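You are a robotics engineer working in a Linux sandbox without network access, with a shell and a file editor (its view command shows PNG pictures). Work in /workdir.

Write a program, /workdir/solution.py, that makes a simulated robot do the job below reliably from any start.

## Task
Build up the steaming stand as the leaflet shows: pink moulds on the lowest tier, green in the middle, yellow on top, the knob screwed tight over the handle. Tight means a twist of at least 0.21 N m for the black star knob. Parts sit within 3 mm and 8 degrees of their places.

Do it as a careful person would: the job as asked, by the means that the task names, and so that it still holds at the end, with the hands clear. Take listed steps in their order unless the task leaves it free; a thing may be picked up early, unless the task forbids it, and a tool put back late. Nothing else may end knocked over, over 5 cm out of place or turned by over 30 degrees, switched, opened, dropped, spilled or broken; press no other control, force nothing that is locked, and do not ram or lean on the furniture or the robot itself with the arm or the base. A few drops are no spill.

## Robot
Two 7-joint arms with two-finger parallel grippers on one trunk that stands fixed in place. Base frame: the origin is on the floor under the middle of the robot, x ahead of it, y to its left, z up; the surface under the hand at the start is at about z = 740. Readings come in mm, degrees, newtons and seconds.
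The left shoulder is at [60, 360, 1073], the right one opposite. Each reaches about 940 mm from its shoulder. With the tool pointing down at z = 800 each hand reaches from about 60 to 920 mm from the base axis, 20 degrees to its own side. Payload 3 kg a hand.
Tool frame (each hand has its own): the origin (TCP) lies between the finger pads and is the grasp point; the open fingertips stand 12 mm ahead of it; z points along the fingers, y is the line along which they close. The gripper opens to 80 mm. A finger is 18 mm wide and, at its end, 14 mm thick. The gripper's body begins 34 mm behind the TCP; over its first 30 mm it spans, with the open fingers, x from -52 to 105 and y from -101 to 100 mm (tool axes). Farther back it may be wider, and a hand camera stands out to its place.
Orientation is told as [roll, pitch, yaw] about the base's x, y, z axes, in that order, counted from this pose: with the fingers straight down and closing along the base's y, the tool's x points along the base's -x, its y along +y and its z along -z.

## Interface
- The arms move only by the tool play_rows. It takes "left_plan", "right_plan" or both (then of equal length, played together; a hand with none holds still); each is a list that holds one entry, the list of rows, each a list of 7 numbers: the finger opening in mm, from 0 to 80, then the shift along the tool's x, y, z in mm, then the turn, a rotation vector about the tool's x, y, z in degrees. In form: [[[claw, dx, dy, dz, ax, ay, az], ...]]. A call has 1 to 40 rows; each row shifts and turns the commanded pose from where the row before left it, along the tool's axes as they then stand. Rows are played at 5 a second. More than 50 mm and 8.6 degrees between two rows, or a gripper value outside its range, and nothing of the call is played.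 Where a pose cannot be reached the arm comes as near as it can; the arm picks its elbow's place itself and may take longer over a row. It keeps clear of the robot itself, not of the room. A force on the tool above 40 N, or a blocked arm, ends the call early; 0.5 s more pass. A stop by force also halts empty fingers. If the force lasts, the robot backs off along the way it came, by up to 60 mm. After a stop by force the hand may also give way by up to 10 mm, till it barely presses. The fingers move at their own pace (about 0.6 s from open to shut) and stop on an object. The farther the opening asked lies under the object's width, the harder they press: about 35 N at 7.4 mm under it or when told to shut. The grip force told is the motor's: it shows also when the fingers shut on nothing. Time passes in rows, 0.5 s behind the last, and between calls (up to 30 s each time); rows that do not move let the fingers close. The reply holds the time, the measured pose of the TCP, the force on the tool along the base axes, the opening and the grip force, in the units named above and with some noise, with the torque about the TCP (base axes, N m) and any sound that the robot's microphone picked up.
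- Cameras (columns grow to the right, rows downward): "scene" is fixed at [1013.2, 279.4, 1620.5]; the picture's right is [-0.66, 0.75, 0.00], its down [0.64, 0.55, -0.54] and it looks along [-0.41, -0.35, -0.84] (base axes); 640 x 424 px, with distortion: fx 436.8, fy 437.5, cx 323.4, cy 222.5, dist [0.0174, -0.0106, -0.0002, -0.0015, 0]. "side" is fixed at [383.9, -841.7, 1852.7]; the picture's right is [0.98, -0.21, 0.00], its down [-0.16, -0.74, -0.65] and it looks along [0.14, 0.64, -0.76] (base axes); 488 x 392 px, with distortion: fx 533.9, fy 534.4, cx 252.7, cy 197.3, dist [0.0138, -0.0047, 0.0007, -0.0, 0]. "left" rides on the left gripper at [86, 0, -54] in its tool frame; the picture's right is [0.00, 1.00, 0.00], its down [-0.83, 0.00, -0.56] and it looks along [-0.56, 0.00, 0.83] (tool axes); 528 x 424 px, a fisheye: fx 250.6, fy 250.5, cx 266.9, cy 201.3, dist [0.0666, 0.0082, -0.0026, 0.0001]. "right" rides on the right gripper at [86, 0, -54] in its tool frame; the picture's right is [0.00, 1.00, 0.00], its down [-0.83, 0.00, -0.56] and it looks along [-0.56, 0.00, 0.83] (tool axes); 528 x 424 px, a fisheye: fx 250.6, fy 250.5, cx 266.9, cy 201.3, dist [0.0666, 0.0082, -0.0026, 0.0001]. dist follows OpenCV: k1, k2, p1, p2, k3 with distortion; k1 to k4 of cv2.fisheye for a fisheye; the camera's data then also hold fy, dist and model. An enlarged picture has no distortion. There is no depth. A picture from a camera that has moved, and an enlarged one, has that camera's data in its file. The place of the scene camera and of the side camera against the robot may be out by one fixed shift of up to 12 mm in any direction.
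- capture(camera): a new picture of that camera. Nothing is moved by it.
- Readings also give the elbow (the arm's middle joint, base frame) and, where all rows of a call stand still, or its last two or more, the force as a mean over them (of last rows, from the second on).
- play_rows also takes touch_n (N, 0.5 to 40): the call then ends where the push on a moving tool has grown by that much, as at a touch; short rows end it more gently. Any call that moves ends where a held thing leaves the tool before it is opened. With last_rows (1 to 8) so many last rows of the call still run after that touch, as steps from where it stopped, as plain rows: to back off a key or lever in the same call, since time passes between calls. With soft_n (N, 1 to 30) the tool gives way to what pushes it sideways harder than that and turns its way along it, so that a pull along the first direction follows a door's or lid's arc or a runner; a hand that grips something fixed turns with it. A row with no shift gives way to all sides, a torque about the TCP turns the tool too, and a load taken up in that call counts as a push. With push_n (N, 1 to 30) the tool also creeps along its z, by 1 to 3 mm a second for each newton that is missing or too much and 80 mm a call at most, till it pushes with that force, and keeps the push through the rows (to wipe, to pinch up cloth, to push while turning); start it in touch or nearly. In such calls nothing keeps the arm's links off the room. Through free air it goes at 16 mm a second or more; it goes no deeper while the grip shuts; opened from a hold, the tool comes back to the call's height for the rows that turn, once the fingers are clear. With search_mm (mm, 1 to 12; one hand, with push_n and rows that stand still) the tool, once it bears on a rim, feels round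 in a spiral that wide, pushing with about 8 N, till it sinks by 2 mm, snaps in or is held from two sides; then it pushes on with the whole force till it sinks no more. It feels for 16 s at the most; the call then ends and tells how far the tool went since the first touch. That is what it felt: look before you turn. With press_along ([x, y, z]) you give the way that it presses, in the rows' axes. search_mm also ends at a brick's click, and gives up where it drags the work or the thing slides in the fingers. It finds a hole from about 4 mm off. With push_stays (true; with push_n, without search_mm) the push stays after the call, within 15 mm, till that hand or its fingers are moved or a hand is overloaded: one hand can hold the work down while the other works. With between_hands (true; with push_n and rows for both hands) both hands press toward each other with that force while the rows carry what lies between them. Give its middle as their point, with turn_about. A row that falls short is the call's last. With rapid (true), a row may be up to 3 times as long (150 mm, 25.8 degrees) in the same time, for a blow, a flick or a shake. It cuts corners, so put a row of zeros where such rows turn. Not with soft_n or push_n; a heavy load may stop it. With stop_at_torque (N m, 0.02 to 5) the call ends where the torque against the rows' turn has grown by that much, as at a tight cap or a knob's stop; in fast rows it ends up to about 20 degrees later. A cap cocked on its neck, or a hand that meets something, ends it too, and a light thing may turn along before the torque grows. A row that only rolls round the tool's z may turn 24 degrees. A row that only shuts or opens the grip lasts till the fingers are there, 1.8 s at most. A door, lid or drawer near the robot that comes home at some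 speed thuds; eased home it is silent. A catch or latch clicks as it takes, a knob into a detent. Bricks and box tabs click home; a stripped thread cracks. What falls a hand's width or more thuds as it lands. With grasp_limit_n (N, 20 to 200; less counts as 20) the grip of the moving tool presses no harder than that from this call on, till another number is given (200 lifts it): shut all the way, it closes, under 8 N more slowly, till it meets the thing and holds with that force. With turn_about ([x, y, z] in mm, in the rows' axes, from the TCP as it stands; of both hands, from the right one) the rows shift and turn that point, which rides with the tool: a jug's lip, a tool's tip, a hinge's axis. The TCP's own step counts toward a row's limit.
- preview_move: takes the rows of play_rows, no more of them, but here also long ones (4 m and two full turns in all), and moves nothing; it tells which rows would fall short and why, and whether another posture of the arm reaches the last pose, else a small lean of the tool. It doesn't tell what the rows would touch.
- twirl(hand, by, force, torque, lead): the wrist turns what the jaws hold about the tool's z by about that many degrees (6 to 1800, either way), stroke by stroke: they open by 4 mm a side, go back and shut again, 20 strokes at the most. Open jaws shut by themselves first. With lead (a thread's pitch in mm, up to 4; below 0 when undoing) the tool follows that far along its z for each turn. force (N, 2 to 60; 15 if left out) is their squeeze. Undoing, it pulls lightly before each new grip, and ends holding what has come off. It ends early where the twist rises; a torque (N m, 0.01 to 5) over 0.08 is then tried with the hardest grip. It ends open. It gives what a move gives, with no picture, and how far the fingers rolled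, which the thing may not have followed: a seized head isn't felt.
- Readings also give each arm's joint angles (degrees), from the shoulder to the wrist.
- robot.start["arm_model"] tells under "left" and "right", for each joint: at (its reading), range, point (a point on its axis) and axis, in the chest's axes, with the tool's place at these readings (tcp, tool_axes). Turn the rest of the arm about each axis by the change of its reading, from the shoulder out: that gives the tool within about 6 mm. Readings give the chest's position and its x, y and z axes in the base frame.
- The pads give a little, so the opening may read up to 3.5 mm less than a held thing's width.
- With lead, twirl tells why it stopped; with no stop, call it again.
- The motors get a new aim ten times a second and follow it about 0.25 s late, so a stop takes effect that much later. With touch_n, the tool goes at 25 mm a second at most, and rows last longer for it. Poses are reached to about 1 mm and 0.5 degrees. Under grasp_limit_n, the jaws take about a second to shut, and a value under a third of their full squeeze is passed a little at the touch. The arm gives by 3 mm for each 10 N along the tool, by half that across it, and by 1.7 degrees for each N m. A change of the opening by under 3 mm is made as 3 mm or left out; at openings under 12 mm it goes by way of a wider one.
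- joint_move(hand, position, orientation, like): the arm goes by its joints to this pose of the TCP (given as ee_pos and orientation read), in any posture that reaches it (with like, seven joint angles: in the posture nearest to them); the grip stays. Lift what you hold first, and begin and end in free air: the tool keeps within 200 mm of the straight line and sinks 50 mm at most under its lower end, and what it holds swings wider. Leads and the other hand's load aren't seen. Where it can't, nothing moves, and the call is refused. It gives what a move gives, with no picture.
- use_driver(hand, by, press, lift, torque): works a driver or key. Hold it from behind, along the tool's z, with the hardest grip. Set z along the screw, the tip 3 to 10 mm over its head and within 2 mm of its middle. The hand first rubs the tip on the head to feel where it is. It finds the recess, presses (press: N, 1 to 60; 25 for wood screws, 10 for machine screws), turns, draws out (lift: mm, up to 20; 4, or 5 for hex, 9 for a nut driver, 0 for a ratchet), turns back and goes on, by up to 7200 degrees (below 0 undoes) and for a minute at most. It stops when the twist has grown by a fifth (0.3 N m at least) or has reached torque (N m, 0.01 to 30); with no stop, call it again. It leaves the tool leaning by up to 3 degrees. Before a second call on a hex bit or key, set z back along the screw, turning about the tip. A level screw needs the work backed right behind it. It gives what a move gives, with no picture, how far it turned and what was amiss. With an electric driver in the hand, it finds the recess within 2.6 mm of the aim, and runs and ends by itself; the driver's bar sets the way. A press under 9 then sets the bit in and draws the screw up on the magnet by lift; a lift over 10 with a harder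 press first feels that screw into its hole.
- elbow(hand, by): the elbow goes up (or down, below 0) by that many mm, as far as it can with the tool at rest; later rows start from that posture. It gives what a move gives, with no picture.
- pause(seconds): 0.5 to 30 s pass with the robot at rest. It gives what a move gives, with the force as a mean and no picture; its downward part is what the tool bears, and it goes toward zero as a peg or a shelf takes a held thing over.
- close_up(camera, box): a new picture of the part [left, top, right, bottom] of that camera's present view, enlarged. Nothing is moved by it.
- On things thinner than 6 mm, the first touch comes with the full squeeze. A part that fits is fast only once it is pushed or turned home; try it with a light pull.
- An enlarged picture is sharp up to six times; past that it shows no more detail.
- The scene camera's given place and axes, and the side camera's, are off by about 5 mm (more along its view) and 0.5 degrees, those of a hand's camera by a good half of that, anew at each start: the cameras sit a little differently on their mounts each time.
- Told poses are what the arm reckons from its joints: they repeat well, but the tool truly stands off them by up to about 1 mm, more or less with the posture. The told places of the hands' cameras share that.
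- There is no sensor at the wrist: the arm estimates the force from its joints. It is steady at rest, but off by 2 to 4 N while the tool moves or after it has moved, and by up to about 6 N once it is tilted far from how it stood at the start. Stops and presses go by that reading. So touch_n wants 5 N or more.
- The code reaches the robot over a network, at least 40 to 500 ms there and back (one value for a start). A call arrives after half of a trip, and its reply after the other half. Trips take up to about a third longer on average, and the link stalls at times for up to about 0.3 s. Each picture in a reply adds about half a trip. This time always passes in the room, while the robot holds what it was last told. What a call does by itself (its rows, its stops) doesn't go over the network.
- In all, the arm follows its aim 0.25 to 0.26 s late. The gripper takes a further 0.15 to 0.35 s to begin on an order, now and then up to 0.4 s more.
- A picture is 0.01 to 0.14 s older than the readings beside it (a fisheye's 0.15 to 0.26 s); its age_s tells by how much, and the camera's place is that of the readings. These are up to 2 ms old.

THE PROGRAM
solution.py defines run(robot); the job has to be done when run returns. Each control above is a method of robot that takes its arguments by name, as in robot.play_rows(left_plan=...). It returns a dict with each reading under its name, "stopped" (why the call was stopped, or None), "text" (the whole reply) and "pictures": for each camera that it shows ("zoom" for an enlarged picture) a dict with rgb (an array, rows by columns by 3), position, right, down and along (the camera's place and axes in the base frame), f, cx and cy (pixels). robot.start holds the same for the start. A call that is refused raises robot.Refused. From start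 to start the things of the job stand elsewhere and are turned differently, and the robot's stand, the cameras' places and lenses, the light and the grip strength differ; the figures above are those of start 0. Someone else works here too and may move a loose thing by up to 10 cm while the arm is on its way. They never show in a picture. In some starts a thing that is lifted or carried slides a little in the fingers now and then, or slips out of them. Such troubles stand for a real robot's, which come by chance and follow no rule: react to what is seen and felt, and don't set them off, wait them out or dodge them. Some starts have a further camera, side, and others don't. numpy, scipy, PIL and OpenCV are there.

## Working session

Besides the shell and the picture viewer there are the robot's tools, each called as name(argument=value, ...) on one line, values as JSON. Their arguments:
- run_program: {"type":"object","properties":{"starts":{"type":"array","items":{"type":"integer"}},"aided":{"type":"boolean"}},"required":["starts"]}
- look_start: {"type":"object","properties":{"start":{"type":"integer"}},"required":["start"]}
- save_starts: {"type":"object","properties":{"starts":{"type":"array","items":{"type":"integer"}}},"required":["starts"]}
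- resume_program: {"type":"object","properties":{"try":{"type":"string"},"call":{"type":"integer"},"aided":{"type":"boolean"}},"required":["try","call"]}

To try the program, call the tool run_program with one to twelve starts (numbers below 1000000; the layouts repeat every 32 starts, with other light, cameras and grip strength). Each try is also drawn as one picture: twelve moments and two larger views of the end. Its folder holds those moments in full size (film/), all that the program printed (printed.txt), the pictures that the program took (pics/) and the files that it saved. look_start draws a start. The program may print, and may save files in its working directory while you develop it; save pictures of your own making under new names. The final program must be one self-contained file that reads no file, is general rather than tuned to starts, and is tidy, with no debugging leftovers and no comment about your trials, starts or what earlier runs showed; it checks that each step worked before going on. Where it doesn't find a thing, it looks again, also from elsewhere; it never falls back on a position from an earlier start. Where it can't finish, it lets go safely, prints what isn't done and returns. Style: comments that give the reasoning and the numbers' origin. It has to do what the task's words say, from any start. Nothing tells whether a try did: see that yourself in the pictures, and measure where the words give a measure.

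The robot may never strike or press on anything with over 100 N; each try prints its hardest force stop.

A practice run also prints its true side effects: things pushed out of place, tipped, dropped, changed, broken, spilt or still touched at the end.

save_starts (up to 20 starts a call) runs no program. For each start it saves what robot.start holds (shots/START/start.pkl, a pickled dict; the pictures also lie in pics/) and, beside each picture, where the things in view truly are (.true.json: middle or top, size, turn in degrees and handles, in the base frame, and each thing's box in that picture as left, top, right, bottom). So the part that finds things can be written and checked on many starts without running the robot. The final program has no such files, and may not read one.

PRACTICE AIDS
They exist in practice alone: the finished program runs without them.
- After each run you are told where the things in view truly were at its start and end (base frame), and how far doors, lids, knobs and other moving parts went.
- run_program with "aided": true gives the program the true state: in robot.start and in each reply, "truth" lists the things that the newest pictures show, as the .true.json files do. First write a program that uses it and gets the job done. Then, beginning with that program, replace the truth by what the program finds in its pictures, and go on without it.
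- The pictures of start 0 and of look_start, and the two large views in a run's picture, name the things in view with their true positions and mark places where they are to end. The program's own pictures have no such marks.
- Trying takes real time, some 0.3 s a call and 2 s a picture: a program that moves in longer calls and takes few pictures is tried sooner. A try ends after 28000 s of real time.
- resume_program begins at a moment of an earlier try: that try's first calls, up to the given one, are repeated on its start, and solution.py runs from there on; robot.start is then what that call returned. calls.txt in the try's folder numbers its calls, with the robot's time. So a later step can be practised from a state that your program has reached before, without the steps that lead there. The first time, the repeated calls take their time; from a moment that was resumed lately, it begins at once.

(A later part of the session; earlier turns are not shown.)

```bash
cd /workdir; cat dev/src/20_motion.py
```

```text
# ---------------------------------------------------------------------------------------------
# The hand and the arm. A pose is [x, y, z, yaw, tilt]: yaw is the bearing of the tool's x (the
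# camera's side), counted on through full turns; tilt leans the fingertips toward that bearing,
# so that the camera rises. The fingers always close along a level line.
# ---------------------------------------------------------------------------------------------
def tool_axes(pose):
    yaw, tilt = np.radians(pose[..., 3]), np.radians(pose[..., 4])
    c, s, ct, st = np.cos(yaw), np.sin(yaw), np.cos(tilt), np.sin(tilt)
    return np.stack([np.stack([c * ct, s * ct, st], -1), np.stack([s, -c, 0 * c], -1),
                     np.stack([c * st, s * st, -ct], -1)], -1)


def raised(pose, height):
    return pose + np.array([0, 0, height, 0, 0])


def still(count):
    return np.zeros((count, 6))


def rolls(angle, step=22.5):
    """The rows that roll the tool about its z, clockwise as seen from behind it."""
    count = int(abs(angle) / step) + 1
    return np.tile([0, 0, 0, 0, 0, angle / count], (count, 1))


def hand_boxes(opening):
    """The hand as boxes in tool axes, each [lowest corner, highest corner]."""
    half = opening / 2
    boxes = [[(-20, -101, -50), (20, 101, -34)],    # face of the palm
             [(-26, -101, -112), (26, 101, -50)],   # rest of the palm
             [(-52, -20, -84), (-26, 20, -46)],     # box on its back
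             [(76, -15, -88), (110, 15, -48)],      # camera
             [(26, -10, -98), (80, 10, -70)],       # its bracket
             [(-28, -92, -160), (28, 92, -112)]]    # the last link's grip
    # A finger is 14 mm thick at the pad and flares to 25 mm at the palm.
    for width, thick, back, front in ((9, 14, -6, 12), (10, 20, -18, -6), (12, 26, -34, -18)):
        boxes.append([(-width, half, back), (width, half + thick, front)])
        boxes.append([(-width, -half - thick, back), (width, -half, front)])
    return np.array(boxes, float)


def hand_skin(opening):
    """Points on the hand's boxes, so close together that the post cannot pass between them."""
    skin = []
    for low, high in hand_boxes(opening):
        spacing = np.where(high - low > 100, 13.0, 17.0)
        ticks = [np.linspace(a, b, int(np.ceil((b - a) / s)) + 1) for a, b, s in zip(low, high, spacing)]
        grid = np.stack(np.meshgrid(*ticks), -1).reshape(-1, 3)
        skin.append(grid[((grid == low) | (grid == high)).any(1)])
    return np.vstack(skin)


class Linkage:
    """The arm's kinematics, for many postures at once."""

    def __init__(self, model, chest):
        self.home = np.array(model["at"])
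        self.range = np.array(model["range"])
        self.pivots = np.array(model["point"]) + chest
        self.spins = np.array(model["axis"]) / np.linalg.norm(model["axis"], axis=1, keepdims=True)
        self.tcp = np.array(model["tcp"]) + chest
        self.inward = -np.sign(self.pivots[0, 1] * self.spins[5, 1])
        self.axes = Rotation.from_matrix(np.array(model["tool_axes"]).T).as_matrix()

    def forward(self, joints):
        rotation, shift = np.tile(np.eye(3), (len(joints), 1, 1)), np.zeros((len(joints), 3))
        pivots, spins = [], []
        for pivot, spin, angle in zip(self.pivots, self.spins, np.radians(joints - self.home).T):
            pivots.append(rotation @ pivot + shift)
            spins.append(rotation @ spin)
            cross = np.cross(np.eye(3), spin)
            rotation = rotation @ (np.eye(3) + np.sin(angle)[:, None, None] * cross
                                   + (1 - np.cos(angle))[:, None, None] * (cross @ cross))
            shift = pivots[-1] - rotation @ pivot
        return rotation @ self.tcp + shift, rotation @ self.axes, np.stack(pivots, 1), np.stack(spins, 1)

    def step(self, joints, poses):
        """One step toward the poses with the least joint motion, which is how the arm itself moves."""
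        tcp, axes, pivots, spins = self.forward(joints)
        jacobian = np.concatenate([np.cross(spins, tcp[:, None] - pivots) / 1000, spins], 2)
        twist = np.cross(axes, tool_axes(poses), axis=1).sum(2) / 2
        error = np.c_[(poses[:, :3] - tcp) / 1000, twist]
        weights = np.linalg.solve(jacobian.transpose(0, 2, 1) @ jacobian + 1e-4 * np.eye(6), error[..., None])
        return joints + np.degrees(jacobian @ weights)[..., 0].clip(-40, 40)

    def follow(self, joints, paths):
        """The postures along each path of poses, and each path's least distance to a joint's limit."""
        joints = np.tile(joints, (len(paths), 1))
        postures, slack = [], np.full(len(paths), np.inf)
        for poses in paths.transpose(1, 0, 2):
            joints = self.step(self.step(joints, poses), poses)
            postures.append(joints)
            room = np.minimum(joints - self.range[:, 0], self.range[:, 1] - joints).min(1)
            # The elbow is straight at 27 degrees, where the arm stalls; at a wrist bend of 0 the
            # forearm would have to spin.
            slack = np.minimum.reduce([slack, room, joints[:, 3] - 35, joints[:, 5] + 3])
        missed = np.linalg.norm(self.forward(joints)[0] - paths[:, -1, :3], axis=1) > 3
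        return np.stack(postures, 1), np.where(missed, -np.inf, slack)

    def balls(self, joints):
        """The wrist and the forearm as balls: middles and radii, with 10 mm to spare."""
        tcp, axes, pivots, spins = self.forward(joints)
        elbow, wrist, across = pivots[:, 3], pivots[:, 5], spins[:, 5]
        balls = [(tcp - back * axes[:, :, 2], radius) for back, radius in ((140, 46), (175, 54), (215, 58))]
        # The forearm meets the wrist in a bow that reaches 125 mm toward the robot's middle.
        bow = ((0, 0, 60), (0, 40, 58), (0, 80, 58), (0.15, 85, 54), (0.3, 85, 54), (0.45, 55, 65),
               (0.6, 15, 75), (0.8, 0, 75), (1, 0, 80))
        balls += [(wrist + share * (elbow - wrist) + side * self.inward * across, radius)
                  for share, side, radius in bow]
        return np.stack([middle for middle, _ in balls], 1), np.array([radius for _, radius in balls], float)


def clearance(points, radii, cylinders):
    """For each set of balls, the least gap to the cylinders, taken as solid down to the table."""
    points, gap = points.astype(np.float32), np.full(len(points), np.inf)
    for x, y, radius, _, top in cylinders.astype(np.float32):
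        out = np.sqrt((points[..., 0] - x) ** 2 + (points[..., 1] - y) ** 2) - radius
        up = points[..., 2] - top
        distance = np.sqrt(out.clip(0) ** 2 + up.clip(0) ** 2) + np.maximum(out, up).clip(None, 0)
        gap = np.minimum(gap, (distance - radii).min(1))
    return gap


class Blocked(Exception):
    """A step did not go as planned; the parts have to be looked at anew."""


class Hand:
    """One arm: where it is, how it moves, and what its camera sees."""
    MARGIN = 3.0   # least gap between the hand and a part
    SLACK = 6.0    # least distance to a joint's limit, twice the error of the predicted posture

    def __init__(self, robot, side):
        self.robot, self.side = robot, side
        self.sign = 1.0 if side == "left" else -1.0
        self.arm = Linkage(robot.start["arm_model"][side], np.array(robot.start["chest position"]))
        self.claw = 80.0
        self.held = None          # the held part, in tool axes
        self.mount = np.zeros(6)  # how the camera truly sits, against its told place
        self.bias = 0.0           # by how much the arm tells its place too high
        self.read(robot.start)
        self.home = self.pose.copy()
        self.lens = robot.start["pictures"][side]
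        self.eye = self.axes.T @ (self.lens["position"] - self.pose[:3])
        self.eye_axes = self.axes.T @ np.stack([self.lens[k] for k in ("right", "down", "along")], 1)
        # Most of the first picture's upper half is bare table.
        self.brown = np.median(chroma(self.lens["rgb"])[30:260, 90:-90], axis=(0, 1))
        self.rest = np.array([380.0, 500.0 * self.sign, 1050.0, 180.0, 0.0])

    def read(self, reply):
        self.joints = np.array(reply[f"{self.side}_joint angles"])
        self.width = reply[f"{self.side}_gripper_width"]
        self.force = np.array(reply[f"{self.side}_force"])
        self.twist = reply[f"{self.side}_moment"][2]
        turned = Rotation.from_euler("xyz", reply[f"{self.side}_orientation"], degrees=True)
        self.axes = turned.as_matrix() @ np.diag([-1.0, 1.0, -1.0])
        # The last joint tells in which full turn the yaw lies.
        about = 180 + self.arm.spins[6, 2] * (self.joints[6] - self.arm.home[6])
        yaw = np.degrees(np.arctan2(self.axes[0, 1], -self.axes[1, 1]))
        tilt = np.degrees(np.arctan2(self.axes[2, 0], -self.axes[2, 2]))
        self.pose = np.r_[reply[f"{self.side}_ee_pos"], about + wrap(yaw - about), tilt]
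        self.pose[2] -= self.bias

    def play(self, rows, **options):
        """Plays the rows; returns why they were stopped, or None."""
        for first in range(0, len(rows), 40):
            plan = [[self.claw, *map(float, row)] for row in rows[first:first + 40]]
            reply = self.robot.play_rows(**{f"{self.side}_plan": [plan]}, **options)
            self.read(reply)
            # No part is thinner than 17 mm.
            if self.held and ("left the tool" in (reply["stopped"] or "") or self.width < 10):
                name, self.held = self.held.name, None
                raise Blocked(f"the {name} slipped out of the fingers")
            if reply["stopped"]:
                return reply["stopped"]
        return None

    def move(self, *goals, step=45.0, **options):
        """Goes straight from pose to pose. A still row at each keeps the corners sharp; more let the arm settle."""
        poses = [self.pose]
        for goal in goals:
            change = goal - poses[-1]
            count = max(np.linalg.norm(change[:3]) / step, np.hypot(*change[3:]) / 8, 0.1)
            poses += [*np.linspace(poses[-1], goal, int(np.ceil(count)) + 1)[1:], goal]
        poses = np.array(poses)
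        axes = tool_axes(poses)
        axes[0] = self.axes
        back = axes[:-1].transpose(0, 2, 1)
        shifts = (back @ np.diff(poses[:, :3], axis=0)[..., None])[..., 0]
        turns = Rotation.from_matrix(back @ axes[1:]).as_rotvec(degrees=True)
        return self.play(np.vstack([np.c_[shifts, turns], still(3)]), **options)

    def rub(self, radius):
        """Slides the held part once round a small circle on what it rests on; 1.2 mm of give press with 4 N."""
        middle = raised(self.pose, -1.2)
        ring = middle + np.pad(circle(radius, 0, 12), ((0, 0), (0, 2)))
        self.move(*ring, ring[0], middle)

    def ease(self):
        """Ends a push, which would otherwise plunge the hand as soon as the fingers open."""
        self.play(still(6), push_n=1, press_along=self.down)

    @property
    def down(self):
        return [float(-x) for x in self.axes[2]]

    def mean_twist(self, **options):
        """The torque against 16 degrees of clockwise roll. One reading is off by 0.1 N m, anew after each move."""
        readings = []
        for _ in range(8):
            self.play(rolls(2), **options)
            readings.append(self.twist)
        return np.mean(readings)

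    def twirl(self, angle):
        """Turns the knob down its thread; returns whether the twist rose, and how far the fingers rolled."""
        reply = self.robot.twirl(hand=self.side, by=float(angle), force=3, torque=0.05, lead=PITCH)
        self.read(reply)
        self.claw = self.width
        log("twirl", {k: v for k, v in reply.items() if not k.startswith(("left", "right", "chest", "text", "pict", "truth"))})
        return bool(reply["stopped"]), reply.get("fingers rolled", angle)

    def roll_room(self):
        """How far the last joint can turn the upright tool: clockwise and counter-clockwise, from above."""
        room = np.abs(self.arm.range[6] - self.joints[6])
        return room if self.arm.spins[6, 2] > 0 else room[::-1]

    def grip(self, opening):
        self.claw = float(opening)
        self.play(still(1))
        self.play(still(1))

    def carried(self, pose=None):
        """The held part in the base frame, now or with the hand at that pose."""
        at, axes = (self.pose[:3], self.axes) if pose is None else (pose[:3], tool_axes(pose))
        return self.held.moved(at + axes @ self.held.at, axes @ self.held.axes)

    def hold(self, thing):
        self.held = thing.moved(self.axes.T @ (thing.at - self.pose[:3]), self.axes.T @ thing.axes)

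    def poses_for(self, held, place, period):
        """The poses that bring a part, held so, upright to that place, in any of its turns by period."""
        tilt = np.degrees(np.arctan2(held.axes[0, 2], -held.axes[2, 2]))
        twist = held.moved(axes=tool_axes(np.array([0, 0, 0, 0, tilt])) @ held.axes).yaw
        yaws = place.yaw - twist + period * np.arange(-720 // period, 900 // period)
        yaws = yaws[np.abs(yaws - (180 - 75 * self.sign)) <= 200]  # the last joint's range, and the arm's swing
        poses = np.c_[np.zeros((len(yaws), 3)), yaws, np.full(len(yaws), tilt)]
        poses[:, :3] = place.at - tool_axes(poses) @ held.at
        return poses

    def nearest(self, poses):
        return poses[np.abs(poses[:, 3] - self.pose[3]).argmin()]

    def gaps(self, poses, postures, skin, obstacles):
        """The least gap of hand and arm to the obstacles, for each pose."""
        points = poses[:, None, :3] + skin @ tool_axes(poses).transpose(0, 2, 1)
        balls, radii = self.arm.balls(postures)
        low, high = points.min((0, 1)), points.max((0, 1))
        beside = np.maximum(low[:2] - obstacles[:, :2], obstacles[:, :2] - high[:2]).clip(0)
        near = (np.hypot(*beside.T) < obstacles[:, 2] + 20) & (obstacles[:, 4] > low[2] - 20)
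        return np.minimum.reduce([clearance(points, 0.0, obstacles[near]), clearance(balls, radii, obstacles),
                                  (balls[..., 2] - radii).min(1) - TABLE,
                                  points[:, skin[:, 2] < -20, 2].min(1) - TABLE])

    def yaws(self, step=15.0):
        """The yaws that the last joint's range allows, give or take the arm's own bearing."""
        return 180 - self.sign * np.arange(-120, 271, step)

    def rate(self, poses, opening, obstacles):
        """A mark for each pose, higher with more room around the hand and in the joints; -inf if unfit."""
        paths = np.linspace(self.home, poses, 13, axis=1)[:, 1:]
        postures, slack = self.arm.follow(self.arm.home, paths)
        marks, fit = np.full(len(poses), -np.inf), slack > self.SLACK + 2
        if fit.any():
            # The fingertips are meant to come close to what the part stands on.
            tips = (poses[:, 2] - 12 * np.cos(np.radians(poses[:, 4])) - 9 * np.sin(np.radians(poses[:, 4]))).min()
            gap = self.gaps(poses[fit], postures[fit, -1], hand_skin(opening), obstacles[obstacles[:, 4] > tips + 2])
            marks[fit] = np.where(gap > self.MARGIN, gap.clip(None, 12) + 0.4 * slack[fit].clip(None, 25), -np.inf)
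        return marks

    def route(self, goal, then, obstacles):
        """A free way to the goal, as up, across and down, from which the arm can go on to `then`; or None."""
        skin = hand_skin(max(self.width, self.claw))
        if self.held:
            outline = [circle(r, z, 12, (x, y)) for x, y, r, z, _ in SOLIDS[self.held.kind]]
            skin = np.vstack([skin, self.held.points(np.vstack(outline))])
        lowest = min(self.pose[2], goal[2])
        heights = np.unique(np.r_[lowest, max(self.pose[2], goal[2]), np.arange(810, 1081, 30)].clip(lowest))
        # A long turn may need the arm to draw in on the way, and an empty hand to stand up.
        height, inward = (a.ravel() for a in np.meshgrid(heights, (0.0, 0.15, 0.3, 0.45)))
        ways = np.tile([self.pose, (self.pose + goal) / 2, goal], (len(height), 1, 1))
        ways[:, 1, :2] += inward[:, None] * (self.arm.pivots[0, :2] - ways[:, 1, :2])
        ways[:, 1, 4] *= 1 if self.held else 1 - 2 * inward
        ways[..., 2] = np.maximum(ways[..., 2], height[:, None])
        change = np.abs(np.diff(ways, axis=1))
        count = int(max(np.linalg.norm(change[..., :2], axis=2).max() / 20, change[..., 3:].max() / 8)) + 2
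        across = np.concatenate([np.linspace(ways[:, k], ways[:, k + 1], count, axis=1) for k in (0, 1)], 1)
        paths = np.concatenate([np.linspace(self.pose, ways[:, 0], 6, axis=1), across,
                                np.linspace(ways[:, 2], goal, 6, axis=1),
                                np.tile(np.linspace(goal, then, 4), (len(ways), 1, 1))], 1)
        postures, slack = self.arm.follow(self.joints, paths)
        least = min(self.SLACK, self.arm.follow(self.joints, self.pose[None, None])[1][0] - 2)
        # Low and straight is best, as long as the joints have room.
        for k in np.argsort(0.02 * height + 12 * inward - slack.clip(None, 22)):
            if slack[k] > least:
                gaps = self.gaps(across[k], postures[k, 6:-10], skin, obstacles)
                # On the way 15 mm are kept; near its ends no more than the ends themselves leave.
                edge = np.minimum(np.arange(len(gaps)), np.arange(len(gaps))[::-1])
                if (gaps > np.where(edge < 2, self.MARGIN, 15.0)).all():
                    straight = abs(ways[k, 1] - ways[k, [0, 2]].mean(0)).max() < 1
                    return [*ways[k, ::2 if straight else 1], goal]
        return None

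    def travel(self, way):
        stopped = self.move(*[pose for pose, last in zip(way, [self.pose] + way) if np.abs(pose - last).max() > 0.05])
        if stopped:
            raise Blocked(f"the {self.side} arm was stopped on its way: {stopped}")

    def go(self, poses, marks, obstacles, then=None):
        """Travels to the best of the marked poses that has a free way; False if none has."""
        for k in np.argsort(-marks)[:20]:
            way = np.isfinite(marks[k]) and self.route(poses[k], (poses if then is None else then)[k], obstacles)
            if way:
                self.travel(way)
                return True
        return False

    def face(self, point, distance, obstacles, yaw, tilt):
        """Brings the camera to look at the point, from about that distance and with about that yaw and tilt."""
        poses = np.array([[0, 0, 0, y, t] for t in (0, 15, 25, 35, 45) for y in self.yaws(20)], float)
        # 25 degrees off the tool's z is the middle of the view that the fingers leave free.
        sight = np.array([-np.sin(np.radians(25)), 0, np.cos(np.radians(25))])
        poses[:, :3] = point - tool_axes(poses) @ (self.eye + distance * sight)
        marks = self.rate(poses, 80, obstacles) - 0.15 * abs(poses[:, 3] - yaw) - 0.4 * abs(poses[:, 4] - tilt)
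        return self.go(poses, marks, obstacles)

    def look(self, points=None):
        """A picture of the hand's camera; with points, an enlarged one of the part that holds them."""
        if points is None:
            return View(self.robot.capture(camera=self.side)["pictures"][self.side], self)
        lens = View(self.lens, self)
        lens.told = self.pose[:3] + self.axes @ self.eye, self.axes @ self.eye_axes
        pixels = lens.project(points)
        middle, half = (pixels.min(0) + pixels.max(0)) / 2, max(np.ptp(pixels, axis=0).max() / 2 + 6, 44)
        size = np.array(lens.rgb.shape[1::-1])
        low = (middle - half).clip(0, size - 40)
        box = [*map(int, low), *map(int, (middle + half).clip(low + 40, size))]
        return View(self.robot.close_up(camera=self.side, box=box)["pictures"]["zoom"], self)
```

```bash
cd /workdir; sed -n 1,420p dev/src/40_job.py
```

```text
# ---------------------------------------------------------------------------------------------
# The job.
# ---------------------------------------------------------------------------------------------
@dataclass
class Grasp:
    """How a kind of part is taken."""
    width: float        # between the pads
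    opening: float      # of the fingers while they come and go
    floor: float        # height on the part that the fingertips stay above
    tilts: dict         # the tilts to choose from, each with what it costs against the best
    twists: tuple       # turns of the part against the hand
    period: float       # turn after which the part may be taken the same way again
    seat_period: float  # and after which it fits its place again
    windows: tuple = ()       # points on the held part through which the stud can be seen
    rough_twists: tuple = ()  # further turns, which the shutting fingers undo in part


GRASPS = {
    # Leaning away from the post gives the hand room there, and the arm a longer reach.
    "mould": Grasp(2 * MOULD_R, 64, MOULD_FOOT + 2.5, {35: 0, 25: 1, 45: 2, 53: 4, 12: 6, 0: 7}, (0,), 10, 10),
    # At about 50 degrees the post rises between the palm and the camera, so that a tier can be
    # carried all the way down it.
    "tier": Grasp(2 * HUB_R, 40, HUB_H - 22, {50: 0, 53: 0.5, 35: 2, 10: 2}, tuple(range(0, 90, 10)), 90, 90,
                  np.c_[RINGS, np.zeros(4)]),
    "handle": Grasp(2 * HANDLE_R, 56, 2.5, {35: 0, 25: 1, 12: 2, 0: 2, 45: 3}, (0, -12, 12), 180, 90,
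                    [(x, y, 0) for x in (-40, 40) for y in (-27, 27)], (-30, 30, -45, 45)),
    # The wrist can only screw about the tool's z, so the knob goes on with the hand upright.
    # With a lobe toward each pad the knob lies firmest between them.
    "knob": Grasp(1.9 * KNOB_R, 46, 8.0, {0: 0}, (0,), 45, 15, circle(70, 0, 72)),
}
HOVER = 55.0  # above a grip: the fingertips then clear everything on the table
TOUCH = 7.0   # the force reading wanders by up to 4 N on the move
# A loose tier that is knocked, or forced over, can throw its moulds out of their rings. So parts
# come down the last 3 mm at 3 mm a second, and are let go just as they lie in their places.
LANDING, GENTLE = 3.0, 0.6
CAUGHT = 5.0  # by this much a mould lies higher when it is caught askew on its ring
TIGHT = 0.26  # N m: the 0.21 that is asked for, and the 0.05 that its measurement may be off
PATIENCE = 6  # setbacks in a row before the job is given up
ATTEMPTS = 48  # in all, three for each part


def grips(kind, rough=False):
    """The ways to hold such a part: the part in tool axes, and the cost of each way.

    Rough ways only serve to move it about on the table: with any tilt, askew, or 7 mm short of
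    the pads' middle, which lengthens the arm's reach by as much.
    """
    grasp, ways = GRASPS[kind], []
    for tilt, cost in ({20: 2, 35: 2, 48: 2, **grasp.tilts} if rough else grasp.tilts).items():
        axes = tool_axes(np.array([0, 0, 0, 0, tilt]))
        # The part's axis runs through the pads' middle, 3 mm ahead of the TCP; their lowest
        # corner lies 9 mm from there along both x and z.
        height = grasp.floor + 9 * (abs(axes[2, 0]) + abs(axes[2, 2]))
        for twist in grasp.twists + grasp.rough_twists * rough:
            for short in (0, 7) if rough and tilt > 40 else (0,):
                held = Thing(kind, (0, 0, 3) + axes.T @ (short, 0, -height), axes.T @ turn(z=twist))
                ways.append((held, cost + 0.5 * short + 0.05 * abs(twist) * (kind == "handle")))
    return ways


class Job:
    def __init__(self, robot):
        self.robot = robot
        self.hands = [Hand(robot, "right"), Hand(robot, "left")]
        # The post with its foot, its fixed tier, then each part as it is put on. Until the stand
        # is found, they are kept at the origin.
        self.stand = [Thing("post", np.array([0, 0, TABLE])), Thing("tier", np.array([0, 0, TABLE + LOWEST_TIER]))]
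        self.loose = []     # the parts that lie about
        self.span = None    # of the parts on the table: least y, greatest y, greatest x
        self.tried = []     # the grips that were chosen since a part last went on: side and held part
        self.setbacks = 0   # since then

    # ----- What is known of the table -----

    def needed(self):
        """How many of each part are still off the stand."""
        counts = {("tier", ""): 3, **{("mould", colour): 4 for colour in COLOURS}, ("handle", ""): 1, ("knob", ""): 1}
        return {key: n - sum((t.kind, t.colour) == key for t in self.stand) for key, n in counts.items()}

    def missing(self):
        counts = {key: n - sum((t.kind, t.colour) == key for t in self.loose) for key, n in self.needed().items()}
        return {key: n for key, n in counts.items() if n > 0}

    def others(self, *but):
        return [thing for thing in self.stand + self.loose if thing not in but]

    def obstacles(self, *but):
        rows = [thing.cylinders() for thing in self.others(*but)]
        if self.span is None:  # until the table is surveyed, anything low may be anywhere
            return np.vstack(rows + [[600, 0, 2000, TABLE, TABLE + 70]])
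        # Other people's things stand around the parts' patch; a cylinder this wide acts as a wall.
        right, left, far, wide = *self.span, 1e4
        return np.vstack(rows + [[600, right - 110 - wide, wide, TABLE, TABLE + 40],
                                 [600, left + 110 + wide, wide, TABLE, TABLE + 70],
                                 [far + 90 + wide, 0, wide, TABLE, TABLE + 120]])

    def top(self):
        """The highest tier so far, with the moulds in it."""
        first = max(k for k, thing in enumerate(self.stand) if thing.kind == "tier")
        return [thing for thing in self.stand[first:] if thing.kind in ("tier", "mould")]

    def follow(self, part, seen):
        """Moves the stand to where one of its parts is now seen."""
        pivot, shift, angle = part.at, (seen.at - part.at) * (1, 1, 0), wrap(seen.yaw - part.yaw)
        # Only the fixed tier tells the post's turn well: a loose one has 7 degrees of play on it,
        # and the post's own top is too small. Their small turns are not passed on.
        if part is self.stand[1] or np.linalg.norm(shift) > 5 or abs(angle) > 7:
            turning = self.stand
        else:
            turning = self.top() if part.kind == "tier" else []
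        for thing in self.stand:
            moved, = shifted([thing], pivot, shift, turn(z=angle * (thing in turning)))
            thing.at, thing.axes = moved.at, moved.axes

    # ----- Looking -----

    def use(self, hand):
        """Clears the way for this hand by sending the other to rest."""
        for other in self.hands:
            if other is not hand and np.linalg.norm(other.pose[:3] - other.rest[:3]) > 20:
                self.park(other)

    def park(self, hand):
        if not hand.go(hand.rest[None], np.zeros(1), self.obstacles()):
            raise Blocked(f"the {hand.side} arm finds no way to its resting place")

    def face(self, hand, point, distance=330, yaw=None, tilt=25):
        self.use(hand)
        return hand.face(np.array(point, float), distance, self.obstacles(), hand.pose[3] if yaw is None else yaw, tilt)

    def views(self, near=None):
        """Pictures of the table from above, one place after another; with near, the nearest first."""
        places = [(820, -170), (480, -190), (480, 170), (820, 170), (650, 300), (400, 0), (650, -350), (860, 0),
                  (650, 0), (330, -300), (330, 300), (820, -380), (820, 330)]
        if near is not None:
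            places = sorted([tuple(near[:2])] + places, key=lambda place: np.linalg.norm(place - near[:2]))
        # Each further search looks from a little elsewhere, and from another side.
        aside = turn(z=137 * self.setbacks) @ (50 * (self.setbacks > 1), 0, 0)
        for x, y in places:
            for hand in sorted(self.hands, key=lambda hand: -hand.sign * y):
                yaw = 180 - hand.sign * np.interp(x, (500, 750), (30, 190)) + aside[1]
                if self.face(hand, aside + (x, y, TABLE), yaw=yaw):
                    yield hand.look()
                    break

    def review(self, view):
        """Brings up to date what is known of the loose parts in this picture."""
        for thing in list(self.loose):
            others, ray = self.others(thing), view.eye - thing.at
            if np.hypot(*ray[:2]) < ray[2] and view.shows(view.outline([thing])[0], others).mean() > 0.9:
                found = find_near(view, thing, 8, others)
                if found:
                    thing.at, thing.axes = found.at, found.axes
                elif tinted(view, thing, others) < 0.5:
                    self.loose.remove(thing)
        if self.setbacks:
            self.recount(view)
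        for (kind, colour), count in self.missing().items():
            self.loose += spot(view, kind, colour, count, self.others())

    def recount(self, view):
        """Looks for the next part on the stand itself, where a step that went wrong may have left it."""
        kind, colour = self.next_part()
        ray = view.eye - self.top()[0].at
        if (kind, colour) not in self.missing() or np.hypot(*ray[:2]) > 0.8 * ray[2]:
            return
        view = view.hand.look(np.vstack([circle(95, self.top()[0].at[2], 12, self.stand[0].at),
                                         self.stand[0].points([[0, 0, STUD_TOP + 30]])]))
        for seat in self.seats(kind, colour):
            if kind == "mould":
                found = find_askew(view, seat.moved(seat.at + (0, 0, CAUGHT)), 30, self.others())
                if found and not overlaps(found, self.top()[1:] + self.loose):
                    self.loose.append(found)
                continue
            # A tier or the handle may also hang on the post's shoulder, the knob anywhere on its thread.
            for height in (0, 4, THREAD) if kind == "knob" else (0, TABLE + POST_TOP - seat.at[2]):
                found = find_near(view, seat.moved(seat.at + (0, 0, height)), 4, self.others())
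                if found and np.hypot(*(found.at - seat.at)[:2]) < 2.8:
                    (self.loose if height or kind == "knob" else self.stand).append(found)
                    return

    def survey(self, near=None):
        """Looks about until every part that is off the stand is known."""
        for view in self.views(near):
            self.review(view)
            if not self.missing():
                break
        rows = np.vstack([thing.at for thing in self.others()])
        span = rows[:, 1].min(), rows[:, 1].max(), rows[:, 0].max()
        self.span = span if self.span is None else (min(span[0], self.span[0]), *np.maximum(span, self.span)[1:])

    def fit_stand(self, view, top, others=()):
        """Fits the top tier with its moulds. These have a millimetre of play, and a loose tier rocks."""
        rock = 0 if self.top()[0] is self.stand[1] else 2
        return fit(view, top, (4, 4, 0, rock, rock, 4), others, play=1.2)

    def see_stand(self, view, more=()):
        """Finds the top tier close to where it was last seen, behind the further things that may hide it."""
        top = self.top()
        for reach, turns in ((0, [0]), (12, range(-24, 25, 4))):
            found = self.fit_stand(view, sweep(view, top, reach, turns), self.others(*top) + list(more))
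            if found.sight > 0.15 and found.match > SURE["stand"]:
                return self.follow(top[0], found.thing)
        raise Blocked("the stand is no longer where it was seen")

    def search_stand(self, view):
        """Looks for the stand anywhere in the picture; False if it is not there."""
        top, best = self.top(), Fit([])
        for middle in patches(view, None, (TABLE + top[0].at[2]) / 2, 60, 0.4, [], 4):
            guess = shifted(top, top[0].at, (middle - top[0].at) * (1, 1, 0), np.eye(3))
            found = self.fit_stand(view, sweep(view, guess, 60, range(-44, 45, 4)))
            best = max(best, found, key=lambda each: each.match * each.sight)
        if best.match < 0.45:
            return False
        # Shifted by one ring, half of the outline still fits; so most of it has to be in sight.
        found = self.fit_stand(view.hand.look(circle(100, top[0].at[2] + 10, 12, best.thing.at)), best.things)
        if found.sight < 0.65 or found.match < SURE["stand"]:
            return False
        self.follow(top[0], found.thing)
        return True

    def find_stand(self):
        if not any(map(self.search_stand, self.views(self.stand[0].at if self.stand[0].at[0] else None))):
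            raise Blocked("the stand cannot be found")

    def inspect(self):
        """Checks a full tier from two sides, as a mould that is caught askew can look seated from one."""
        tier, *moulds = self.top()
        hands = sorted(self.hands, key=lambda hand: np.linalg.norm(hand.pose[:3] - tier.at))
        for tilt in (45, 0):
            hand = next((hand for hand in hands if self.face(hand, tier.at, 260, tilt=tilt)), None)
            if not hand:
                raise Blocked("neither camera can be brought over the stand")
            view = hand.look(circle(95, tier.at[2] + 10, 12, tier.at))
            self.see_stand(view)
            for mould in moulds:
                self.check_mould(view, mould)

    def check_mould(self, view, mould):
        """Counts a mould that does not sit in its ring as loose again."""
        if not seated(view, mould, self.others(mould), level_tier=len(self.top()) == 5):
            self.stand.remove(mould)
            self.loose.append(mould.moved(mould.at + (0, 0, CAUGHT)))
            raise Blocked(f"a {mould.name} does not sit in its ring")

    def calibrate(self, hand):
        """Finds how the hand's camera truly sits, by viewing the lowest tier from all sides."""
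        for _ in range(3):
            sightings = []
            for yaw, tilt, distance in ((10, 0, 270), (100, 25, 330), (200, 0, 270), (200, 45, 250)):
                tier = self.stand[1]
                if not self.face(hand, tier.at, distance, 180 - hand.sign * yaw, tilt):
                    continue
                view = hand.look(circle(95, tier.at[2], 12, tier.at))
                found = fit(view, sweep(view, [tier], 16, (-4, 0, 4)), (3, 3, 8, 1, 1, 3), self.stand[:1])
                if found.match < SURE["tier"]:
                    self.find_stand()
                    break
                sightings.append((view, found))
            if len(sightings) >= 3:
                mount, bias, discord = solve_mount(sightings, TABLE + LOWEST_TIER)
                if discord < 1.0:  # more means that the stand was moved between the views
                    hand.mount, hand.bias = mount, bias
                    hand.pose[2] -= bias
                    return
        raise Blocked(f"the {hand.side} camera cannot be calibrated")

    # ----- Choosing -----

    def best_marks(self, hand, ways, place, period, obstacles):
        """For each way to hold a part, the mark of the best pose that has it at that place."""
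        sets = [hand.poses_for(held, place, period) for held, _ in ways]
        marks = hand.rate(np.vstack(sets), GRASPS[place.kind].opening, obstacles)
        return np.array([m.max(initial=-np.inf) for m in np.split(marks, np.cumsum([len(s) for s in sets])[:-1])])

    def options(self, things, seats, ways):
        """The marks for taking each thing to each seat, by [thing, seat, hand, way to hold it]."""
        grasp = GRASPS[things[0].kind]
        takes = np.array([[self.best_marks(hand, ways, thing, grasp.period, self.obstacles(thing))
                           for hand in self.hands] for thing in things])[:, None]
        puts = np.array([[self.best_marks(hand, ways, seat, grasp.seat_period, self.obstacles())
                          for hand in self.hands] for seat in seats])[None]
        # After a setback the same hand with the same tilt is a worse bet.
        tries = np.array([[sum(side == hand.side and np.allclose(old.axes[:, 2], held.axes[:, 2])
                               for side, old in self.tried) for held, _ in ways] for hand in self.hands])
        return np.minimum(takes, puts) + 0.2 * (takes + puts) - [cost for _, cost in ways] - 3 * tries

    def choose(self, things, seats, rough=False):
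        """The next thing, seat, hand and grip, such that the other things can still reach the other seats."""
        if not seats:
            return None
        ways = grips(things[0].kind, rough)
        marks = self.options(things, seats, ways)
        best = marks.max((2, 3)).clip(-100)
        pairs = [pair for pair in zip(*linear_sum_assignment(-best))
                 if best[pair] > -100 and (rough or self.balances(seats[pair[1]]))]
        if not pairs:
            return None
        # The hardest pair goes first, while the tier is still empty around its seat.
        pair = min(pairs, key=lambda pair: best[pair])
        hand, way = np.unravel_index(marks[pair].argmax(), marks[pair].shape)
        return things[pair[0]], seats[pair[1]], self.hands[hand], ways[way][0]

    def balances(self, seat):
        """A loose tier tips under one mould, or two side by side; so its second goes opposite the first."""
        tier, *moulds = self.top()
        return tier is self.stand[1] or len(moulds) != 1 or np.linalg.norm(seat.at - moulds[0].at) > 100

    def free_places(self, thing):
        """Places on the table with room for the thing and the fingers, the roomiest near the middle first."""
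        grid = level_grid((360, -300), (760, 300), TABLE, 20).reshape(-1, 3)
        size = np.abs(thing.cylinders()[:, :2] - thing.at[:2]).max() * 1.42 + thing.cylinders()[:, 2].max()
        room = clearance(grid[:, None], size, self.obstacles(thing))
        room = np.minimum(room, np.linalg.norm(grid - self.stand[0].at, axis=1) - 190)  # room for the palm
        marks = np.where(room > 12, room.clip(None, 60) - 0.08 * np.linalg.norm(grid[:, :2] - (540, 0), axis=1), -np.inf)
        places = []
        while len(places) < 5 and np.isfinite(marks.max()):
            places.append(Thing(thing.kind, grid[marks.argmax()], colour=thing.colour))
            marks[np.linalg.norm(grid - places[-1].at, axis=1) < 70] = -np.inf
        return places

    def seats(self, kind, colour):
        """The places on the stand where the next part of that kind may go."""
        post, (tier, *moulds) = self.stand[0], self.top()
        if kind == "mould":
            seats = [Thing(kind, at, colour=colour) for at in tier.points(SEATS)]
            return [seat for seat in seats if not overlaps(seat, moulds + self.loose)]
        height = tier.at[2] + HUB_H + HANDLE_H * (kind == "knob")
        return [Thing(kind, np.r_[post.at[:2], height], post.axes)]

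    # ----- Taking and putting down -----

    def approach(self, hand, held, place, period, height, *but):
        """Travels to that height above the best pose that has the held part at that place."""
        poses = hand.poses_for(held, place, period)
        marks = hand.rate(poses, GRASPS[place.kind].opening, self.obstacles(*but))
        marks -= 0.01 * np.abs(poses[:, 3] - hand.pose[3])
        if not hand.go(raised(poses, height), marks, self.obstacles(), poses):
            raise Blocked(f"the {hand.side} arm finds no way with the {place.name}")

    def pick(self, hand, thing, held):
        grasp = GRASPS[thing.kind]
        self.tried.append((hand.side, held))
        self.use(hand)
        hand.claw = grasp.opening
        self.approach(hand, held, thing, grasp.period, HOVER, thing)
        reach = np.abs(OUTLINES[thing.kind][:, :2]).max() + 14
        view = hand.look(np.vstack([circle(reach, z, 12, thing.at) for z in (thing.at[2], thing.at[2] + 26)]))
        caught = thing.kind == "mould" and thing.at[2] > TABLE
        found = (find_askew if caught else find_near)(view, thing, 12, self.others(thing))
        if not found:
            self.loose.remove(thing)
            raise Blocked(f"the {thing.name} is no longer where it was seen")
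        thing.at, thing.axes = found.at, found.axes
        pose = hand.nearest(hand.poses_for(held, thing, grasp.period))
        hand.move(raised(pose, HOVER - 15))
        if hand.move(pose, touch_n=TOUCH):
            raise Blocked(f"the fingers met something on their way down to the {thing.name}")
        hand.grip(0)
        self.loose.remove(thing)
        if not -4.5 < hand.width - grasp.width < 3:  # the pads give by up to 3.5 mm
            raise Blocked(f"the fingers shut to {hand.width:.0f} mm, not on the {thing.name}")
        hand.hold(thing)
        hand.held.at[1] = 0  # the fingers have centred it

    def see_held(self, hand, view=None):
        """Measures how the part sits in the fingers, in which it may have slid or swung."""
        part = hand.carried()
        view = view or hand.look(part.points(OUTLINES[part.kind][:, :3]))
        slid, swung = (fit(view, [part], spread, (), hand.pose[3]) for spread in ((4, 1, 8, 1, 1.5, 4), (10, 1, 14, 1, 25, 8)))
        found = swung if swung.match > slid.match + 0.12 else slid
        if found.match < SURE[part.kind]:
            raise Blocked(f"the {part.name} does not sit in the fingers as it should")
        hand.hold(found.thing)

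    def release(self, hand, height=HOVER):
        """Opens the fingers and lifts them clear; returns the part as it was let go."""
        part = hand.carried()
        hand.held = None
        hand.grip(GRASPS[part.kind].opening)
        hand.move(raised(hand.pose, height))
        return part

    def set_down(self, hand, places):
        """Puts the held part on the table, at the first of the places that the hand can reach."""
        for place in places:
            if np.isfinite(self.best_marks(hand, [(hand.held, 0)], place, 15, self.obstacles())[0]):
                self.approach(hand, hand.held, place, 15, HOVER)
                hand.move(raised(hand.nearest(hand.poses_for(hand.held, place, 15)), -1), touch_n=TOUCH)
                part = self.release(hand)
                self.loose.append(place.moved(axes=turn(z=part.yaw)))
                return
        raise Blocked(f"there is no room to put down the {hand.held.name}")

    # ----- Putting on -----

    def seat_mould(self, hand, seat):
        """Brings the held mould just over its ring, measuring both anew before each move, and lets it in."""
        tier = self.top()[0]
        ring = (seat.at - tier.at) @ tier.axes
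        self.approach(hand, hand.held, seat, 10, 45)
        for _ in range(5):
            view = hand.look(np.vstack([circle(80, tier.at[2], 12, tier.at),
                                        hand.carried().points(circle(36, MOULD_H, 12))]))
            self.see_held(hand, view)
            self.see_stand(view, [hand.carried()])
            seat.at = tier.points(ring)
            off = hand.carried().at - seat.at
            log("mould off", off)
            pose = hand.nearest(hand.poses_for(hand.held, seat, 10))
            # The foot has a millimetre of play in the ring.
            if off[2] < MOULD_FOOT + 4 and np.hypot(*off[:2]) < 1.1:
                break
            hand.move(raised(pose, MOULD_FOOT + 1), touch_n=TOUCH)
        else:
            raise Blocked(f"the {seat.name} cannot be brought over its ring")
        # The held mould's rounded rim makes it seem 0.7 mm lower than it is. It is let go a
        # millimetre above its seat, unless it has to press a tipped tier back level.
```

```bash
cd /workdir; sed -n 420,670p dev/src/40_job.py
```

```text
        # millimetre above its seat, unless it has to press a tipped tier back level.
        tipped = tier is not self.stand[1] and len(self.top()) == 2
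        hand.move(raised(pose, LANDING), touch_n=TOUCH)
        # The joints lag by 0.4 mm at random, so making up for all of the last lag would overshoot.
        lag = hand.pose - raised(pose, LANDING)
        hand.move(raised(pose, -0.7 if tipped else 0.4) + 0.4 * lag, step=GENTLE, touch_n=TOUCH)
        log("mould end", hand.carried().at - seat.at)
        self.release(hand)
        view = hand.look(circle(95, tier.at[2] + 10, 12, tier.at))
        self.see_stand(view, [seat])
        self.stand.append(seat.moved(tier.points(ring)))
        self.check_mould(view, self.stand[-1])

    def see_post(self, hand):
        post = self.stand[0]
        view = hand.look(np.vstack([circle(12, post.at[2] + z, 8, post.at) for z in (POST_TOP, STUD_TOP)]))
        # The two hands' cameras may disagree by 5 mm.
        fits = [fit(view, start, (4, 4, 0, 0, 0, 4), self.others(post)) for start in ([post], sweep(view, [post], 9, [0]))]
        found = max(fits, key=lambda each: each.match)
        if found.match < SURE["post"]:
            raise Blocked("the post is no longer where it was seen")
        self.follow(post, found.thing)

    def line_up(self, hand):
        """Brings the held part's hole just over the stud; returns the pose that has it in its place."""
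        kind, post = hand.held.kind, self.stand[0]
        grasp, seat = GRASPS[kind], self.seats(kind, "")[0]
        above = TABLE + STUD_TOP + 12 - seat.at[2]
        poses = hand.poses_for(hand.held, seat, grasp.seat_period)
        # First the hand stands aside, so that its camera sees the stud through a ring or past the part.
        aside = raised(poses, above)
        for pose in aside:
            eye = pose[:3] + tool_axes(pose) @ hand.eye
            windows = hand.carried(pose).points(grasp.windows)
            ray = windows[np.linalg.norm(windows - eye, axis=1).argmin()] - eye
            pose[:2] += post.at[:2] - (eye + ray * (TABLE + STUD_TOP - eye[2]) / ray[2])[:2]
        marks = np.minimum(*(hand.rate(these, grasp.opening, self.obstacles()) for these in (poses, aside)))
        if not hand.go(aside, marks - 0.01 * np.abs(poses[:, 3] - hand.pose[3]), self.obstacles(), poses):
            raise Blocked(f"the {hand.side} arm finds no way to the post with the {kind}")
        self.see_held(hand)
        self.see_post(hand)
        pose = hand.nearest(hand.poses_for(hand.held, self.seats(kind, "")[0], grasp.seat_period))
        hand.move(raised(pose, above), raised(pose, above - 8))
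        return pose

    def lower(self, hand, stop, enough):
        """Takes the held part down over the post to `stop` above its place, or at least to `enough`."""
        for _ in range(3):
            pose = self.line_up(hand)
            # The holes leave half a millimetre of play. Where the part comes to bear on the stud or on
            # the post's shoulder instead, it is rubbed there in growing circles until it drops in.
            for radius in (0, 0.7, 1.3, 1.9):
                if radius:
                    hand.rub(radius)
                hand.move(raised(pose, stop), touch_n=TOUCH)
                log("left", radius, hand.pose[2] - pose[2])
                if hand.pose[2] < pose[2] + enough:
                    return
            hand.move(raised(hand.pose, TABLE + STUD_TOP + 12 - hand.carried().at[2]))
        raise Blocked(f"the {hand.held.name} does not go down the post")

    def confirm(self, hand, part):
        """Looks whether the part that was just let go sits at its height on the post."""
        seat = self.seats(part.kind, "")[0].moved(axes=turn(z=part.yaw))
        view = hand.look(seat.points(1.2 * OUTLINES[part.kind][:, :3]))
        found = fit(view, [seat], (4, 4, 4, 2, 2, 8), self.others())
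        log("on", found.match, found.thing.at - seat.at, found.thing.lean, wrap(found.thing.yaw - self.stand[0].yaw, 90))
        if found.match < SURE[part.kind] or found.thing.at[2] > seat.at[2] + 2.8:
            raise Blocked(f"the {part.name} does not sit on the post")
        self.stand.append(seat.moved(np.r_[found.thing.at[:2], seat.at[2]], turn(z=found.thing.yaw)))

    def slide_on(self, hand):
        """Puts the held tier or handle on the square post."""
        self.lower(hand, LANDING, 8)  # it may have slid 5 mm down in the fingers
        hand.move(raised(hand.pose, -2 * LANDING), step=GENTLE, touch_n=TOUCH)
        log("slid", hand.carried().at - self.seats(hand.held.kind, "")[0].at)
        self.confirm(hand, self.release(hand, TABLE + STUD_TOP + 30 - hand.pose[2]))

    def tighten(self, hand):
        """Gives the knob a short, firm turn and lets it go; True if it is then tight."""
        hand.move(np.r_[hand.pose[:3], hand.pose[3] + max(120 - hand.roll_room()[0], 0), 0])
        hand.grip(0)
        if abs(hand.width - GRASPS["knob"].width) > 4:
            raise Blocked("the knob is no longer between the fingers")
        # The stand is loose. Pressed on the table with 15 N it takes 0.45 N m before it turns along,
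        # which also keeps the thread from harm; from 25 N on the pads would slide down the knob.
        push = dict(push_n=15, push_stays=True)
        bears = hand.play(np.vstack([still(3), rolls(60, 5)]), stop_at_torque=0.3, **push)
        if bears:  # from here the twist grows by 0.014 N m a degree
            hand.play(still(4), **push)
            twist = hand.mean_twist(**push)
        hand.ease()
        hand.grip(GRASPS["knob"].opening)
        if not bears:
            return False
        # The same roll with open fingers tells how much of that reading was the wrist's own friction.
        hand.play(rolls(-16))
        free = hand.mean_twist()
        log("twist", twist, free)
        return twist - free > TIGHT

    def screw_on(self, hand):
        """Screws the held knob down until it is tight."""
        if np.hypot(*(hand.carried().at - self.stand[0].at)[:2]) > STUD_R:  # else it is on its thread already
            self.lower(hand, 0, THREAD + 4)
        in_hand, hand.held = hand.held, None
        left = 360 * TURNS
        for _ in range(10):
            # A hard grip would drag the stand about with every waver of the wrist, so the knob is run
            # down with a light one. That may slip unfelt once the knob bears: hence the count of turns.
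            bears, rolled = hand.twirl(np.clip(left + 70, 90, 1000))
            left -= rolled
            if left < (45 if bears else -60) and self.tighten(hand):
                break
        else:
            raise Blocked("the knob does not get tight")
        knob = in_hand.moved(axes=hand.axes @ in_hand.axes)
        hand.move(raised(hand.pose, 40))
        self.confirm(hand, knob)

    # ----- The whole job -----

    def next_part(self):
        """The kind and colour of the part that the leaflet puts on next."""
        tiers = sum(thing.kind == "tier" for thing in self.stand)
        if len(self.top()) < 5:
            return "mould", COLOURS[tiers - 1]
        return "tier" if tiers < 3 else "handle" if self.needed()["handle", ""] else "knob", ""

    def fetch(self, kind, colour):
        """Takes a part of that kind in a grip that can put it on; returns the hand and the seat."""
        things = [thing for thing in self.loose if (thing.kind, thing.colour) == (kind, colour)]
        if not things:
            raise Blocked(f"no {Thing(kind, np.zeros(3), colour=colour).name} can be found")
        plan = self.choose(things, self.seats(kind, colour))
        if not plan:
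            # Bring the part to a better place or, failing that, a neighbour that is in the way.
            nearest = sorted(self.loose, key=lambda other: np.linalg.norm(other.at - things[0].at))[1:3]
            any(self.relay(thing) for thing in things + nearest)
            things = [thing for thing in self.loose if thing.name == things[0].name]
            plan = self.choose(things, self.seats(kind, colour))
        if not plan:
            raise Blocked(f"no grip can put the {things[0].name} on")
        thing, seat, hand, held = plan
        self.pick(hand, thing, held)
        return hand, seat

    def relay(self, thing):
        """Moves the thing to a roomy place within reach of both hands; False if it cannot be taken."""
        plan = self.choose([thing], self.free_places(thing), rough=True)
        if plan:
            _, place, hand, held = plan
            self.pick(hand, thing, held)
            self.set_down(hand, [place])
            self.tried.pop()
        return bool(plan)

    def crowded(self, thing):
        """Whether the thing lies on the stand, or so close that the wide palm cannot get at it once that has grown."""
        distance = np.hypot(*(thing.at - self.stand[0].at)[:2])
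        if not 100 < distance < 230:
            return STUD_R < distance <= 100
        level = COLOURS.index(thing.colour) if thing.colour else 1 if thing.kind == "tier" else 2
        tier = self.stand[1].moved(self.stand[1].at + (0, 0, level * HUB_H))
        grown = [self.stand[0], tier] + [Thing("mould", at) for at in tier.points(SEATS)]
        obstacles, ways = np.vstack([part.cylinders() for part in grown]), grips(thing.kind)
        marks = [self.best_marks(hand, ways, thing, GRASPS[thing.kind].period, obstacles) for hand in self.hands]
        return np.max(marks) < 11

    def advance(self):
        """Puts the next part on."""
        for thing in list(self.loose):
            if self.crowded(thing):
                self.relay(thing)
        kind, colour = self.next_part()
        hand, seat = self.fetch(kind, colour)
        if kind == "mould":
            self.seat_mould(hand, seat)
        elif kind == "knob":
            self.screw_on(hand)
        else:
            self.slide_on(hand)

    def free_hands(self):
        """Lifts the hands above the post, and puts down what they hold."""
        for hand in self.hands:
            if not hand.held and hand.claw == 0:
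                hand.grip(min(hand.width + 16, 80))
            if hand.pose[2] < TABLE + STUD_TOP + 50:
                hand.move(np.r_[hand.pose[:2], TABLE + STUD_TOP + 60, hand.pose[3:]])
            if hand.held:
                self.search_stand(hand.look())
                self.set_down(hand, self.free_places(hand.carried()))
            hand.claw = 80.0

    def take_stock(self):
        """Finds the stand and every part that is not yet on it."""
        if self.setbacks or not any(self.search_stand(View(hand.lens, hand)) for hand in self.hands):
            self.find_stand()
        for hand in self.hands[::-1]:
            if not hand.mount.any():
                self.calibrate(hand)
        self.survey(self.stand[0].at if self.span else None)

    def build(self):
        """Puts on part after part; returns what stopped it for good, or None when all are on."""
        for _ in range(ATTEMPTS):
            try:
                if self.setbacks:
                    self.free_hands()
                if self.setbacks or not self.span:
                    self.take_stock()
                if len(self.top()) == 5:
                    self.inspect()
                if not any(self.needed().values()):
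                    return None
                self.advance()
                self.setbacks, self.tried = 0, []
            except (Blocked, self.robot.Refused) as reason:
                print(f"Setback: {reason}.")
                self.setbacks += 1
                if self.setbacks > PATIENCE:
                    return reason
        return "parts keep coming off again"

    def leave(self):
        """Takes both hands, empty, clear of the stand."""
        for _ in range(2):
            try:
                self.free_hands()
                for hand in self.hands:
                    self.park(hand)
                return
            except (Blocked, self.robot.Refused) as reason:
                print(f"Setback: {reason}.")


def log(*a):
    pass


def run(robot):
    job = Job(robot)
    reason = job.build()
    job.leave()
    if reason:
        left = ", ".join(f"{count} x {colour} {kind}".replace("  ", " ")
                         for (kind, colour), count in job.needed().items() if count)
        print(f"Not done, because {reason}. Still to go on: {left}.")
    else:
        print("Done: all parts are on the stand, and the knob is tight.")
```

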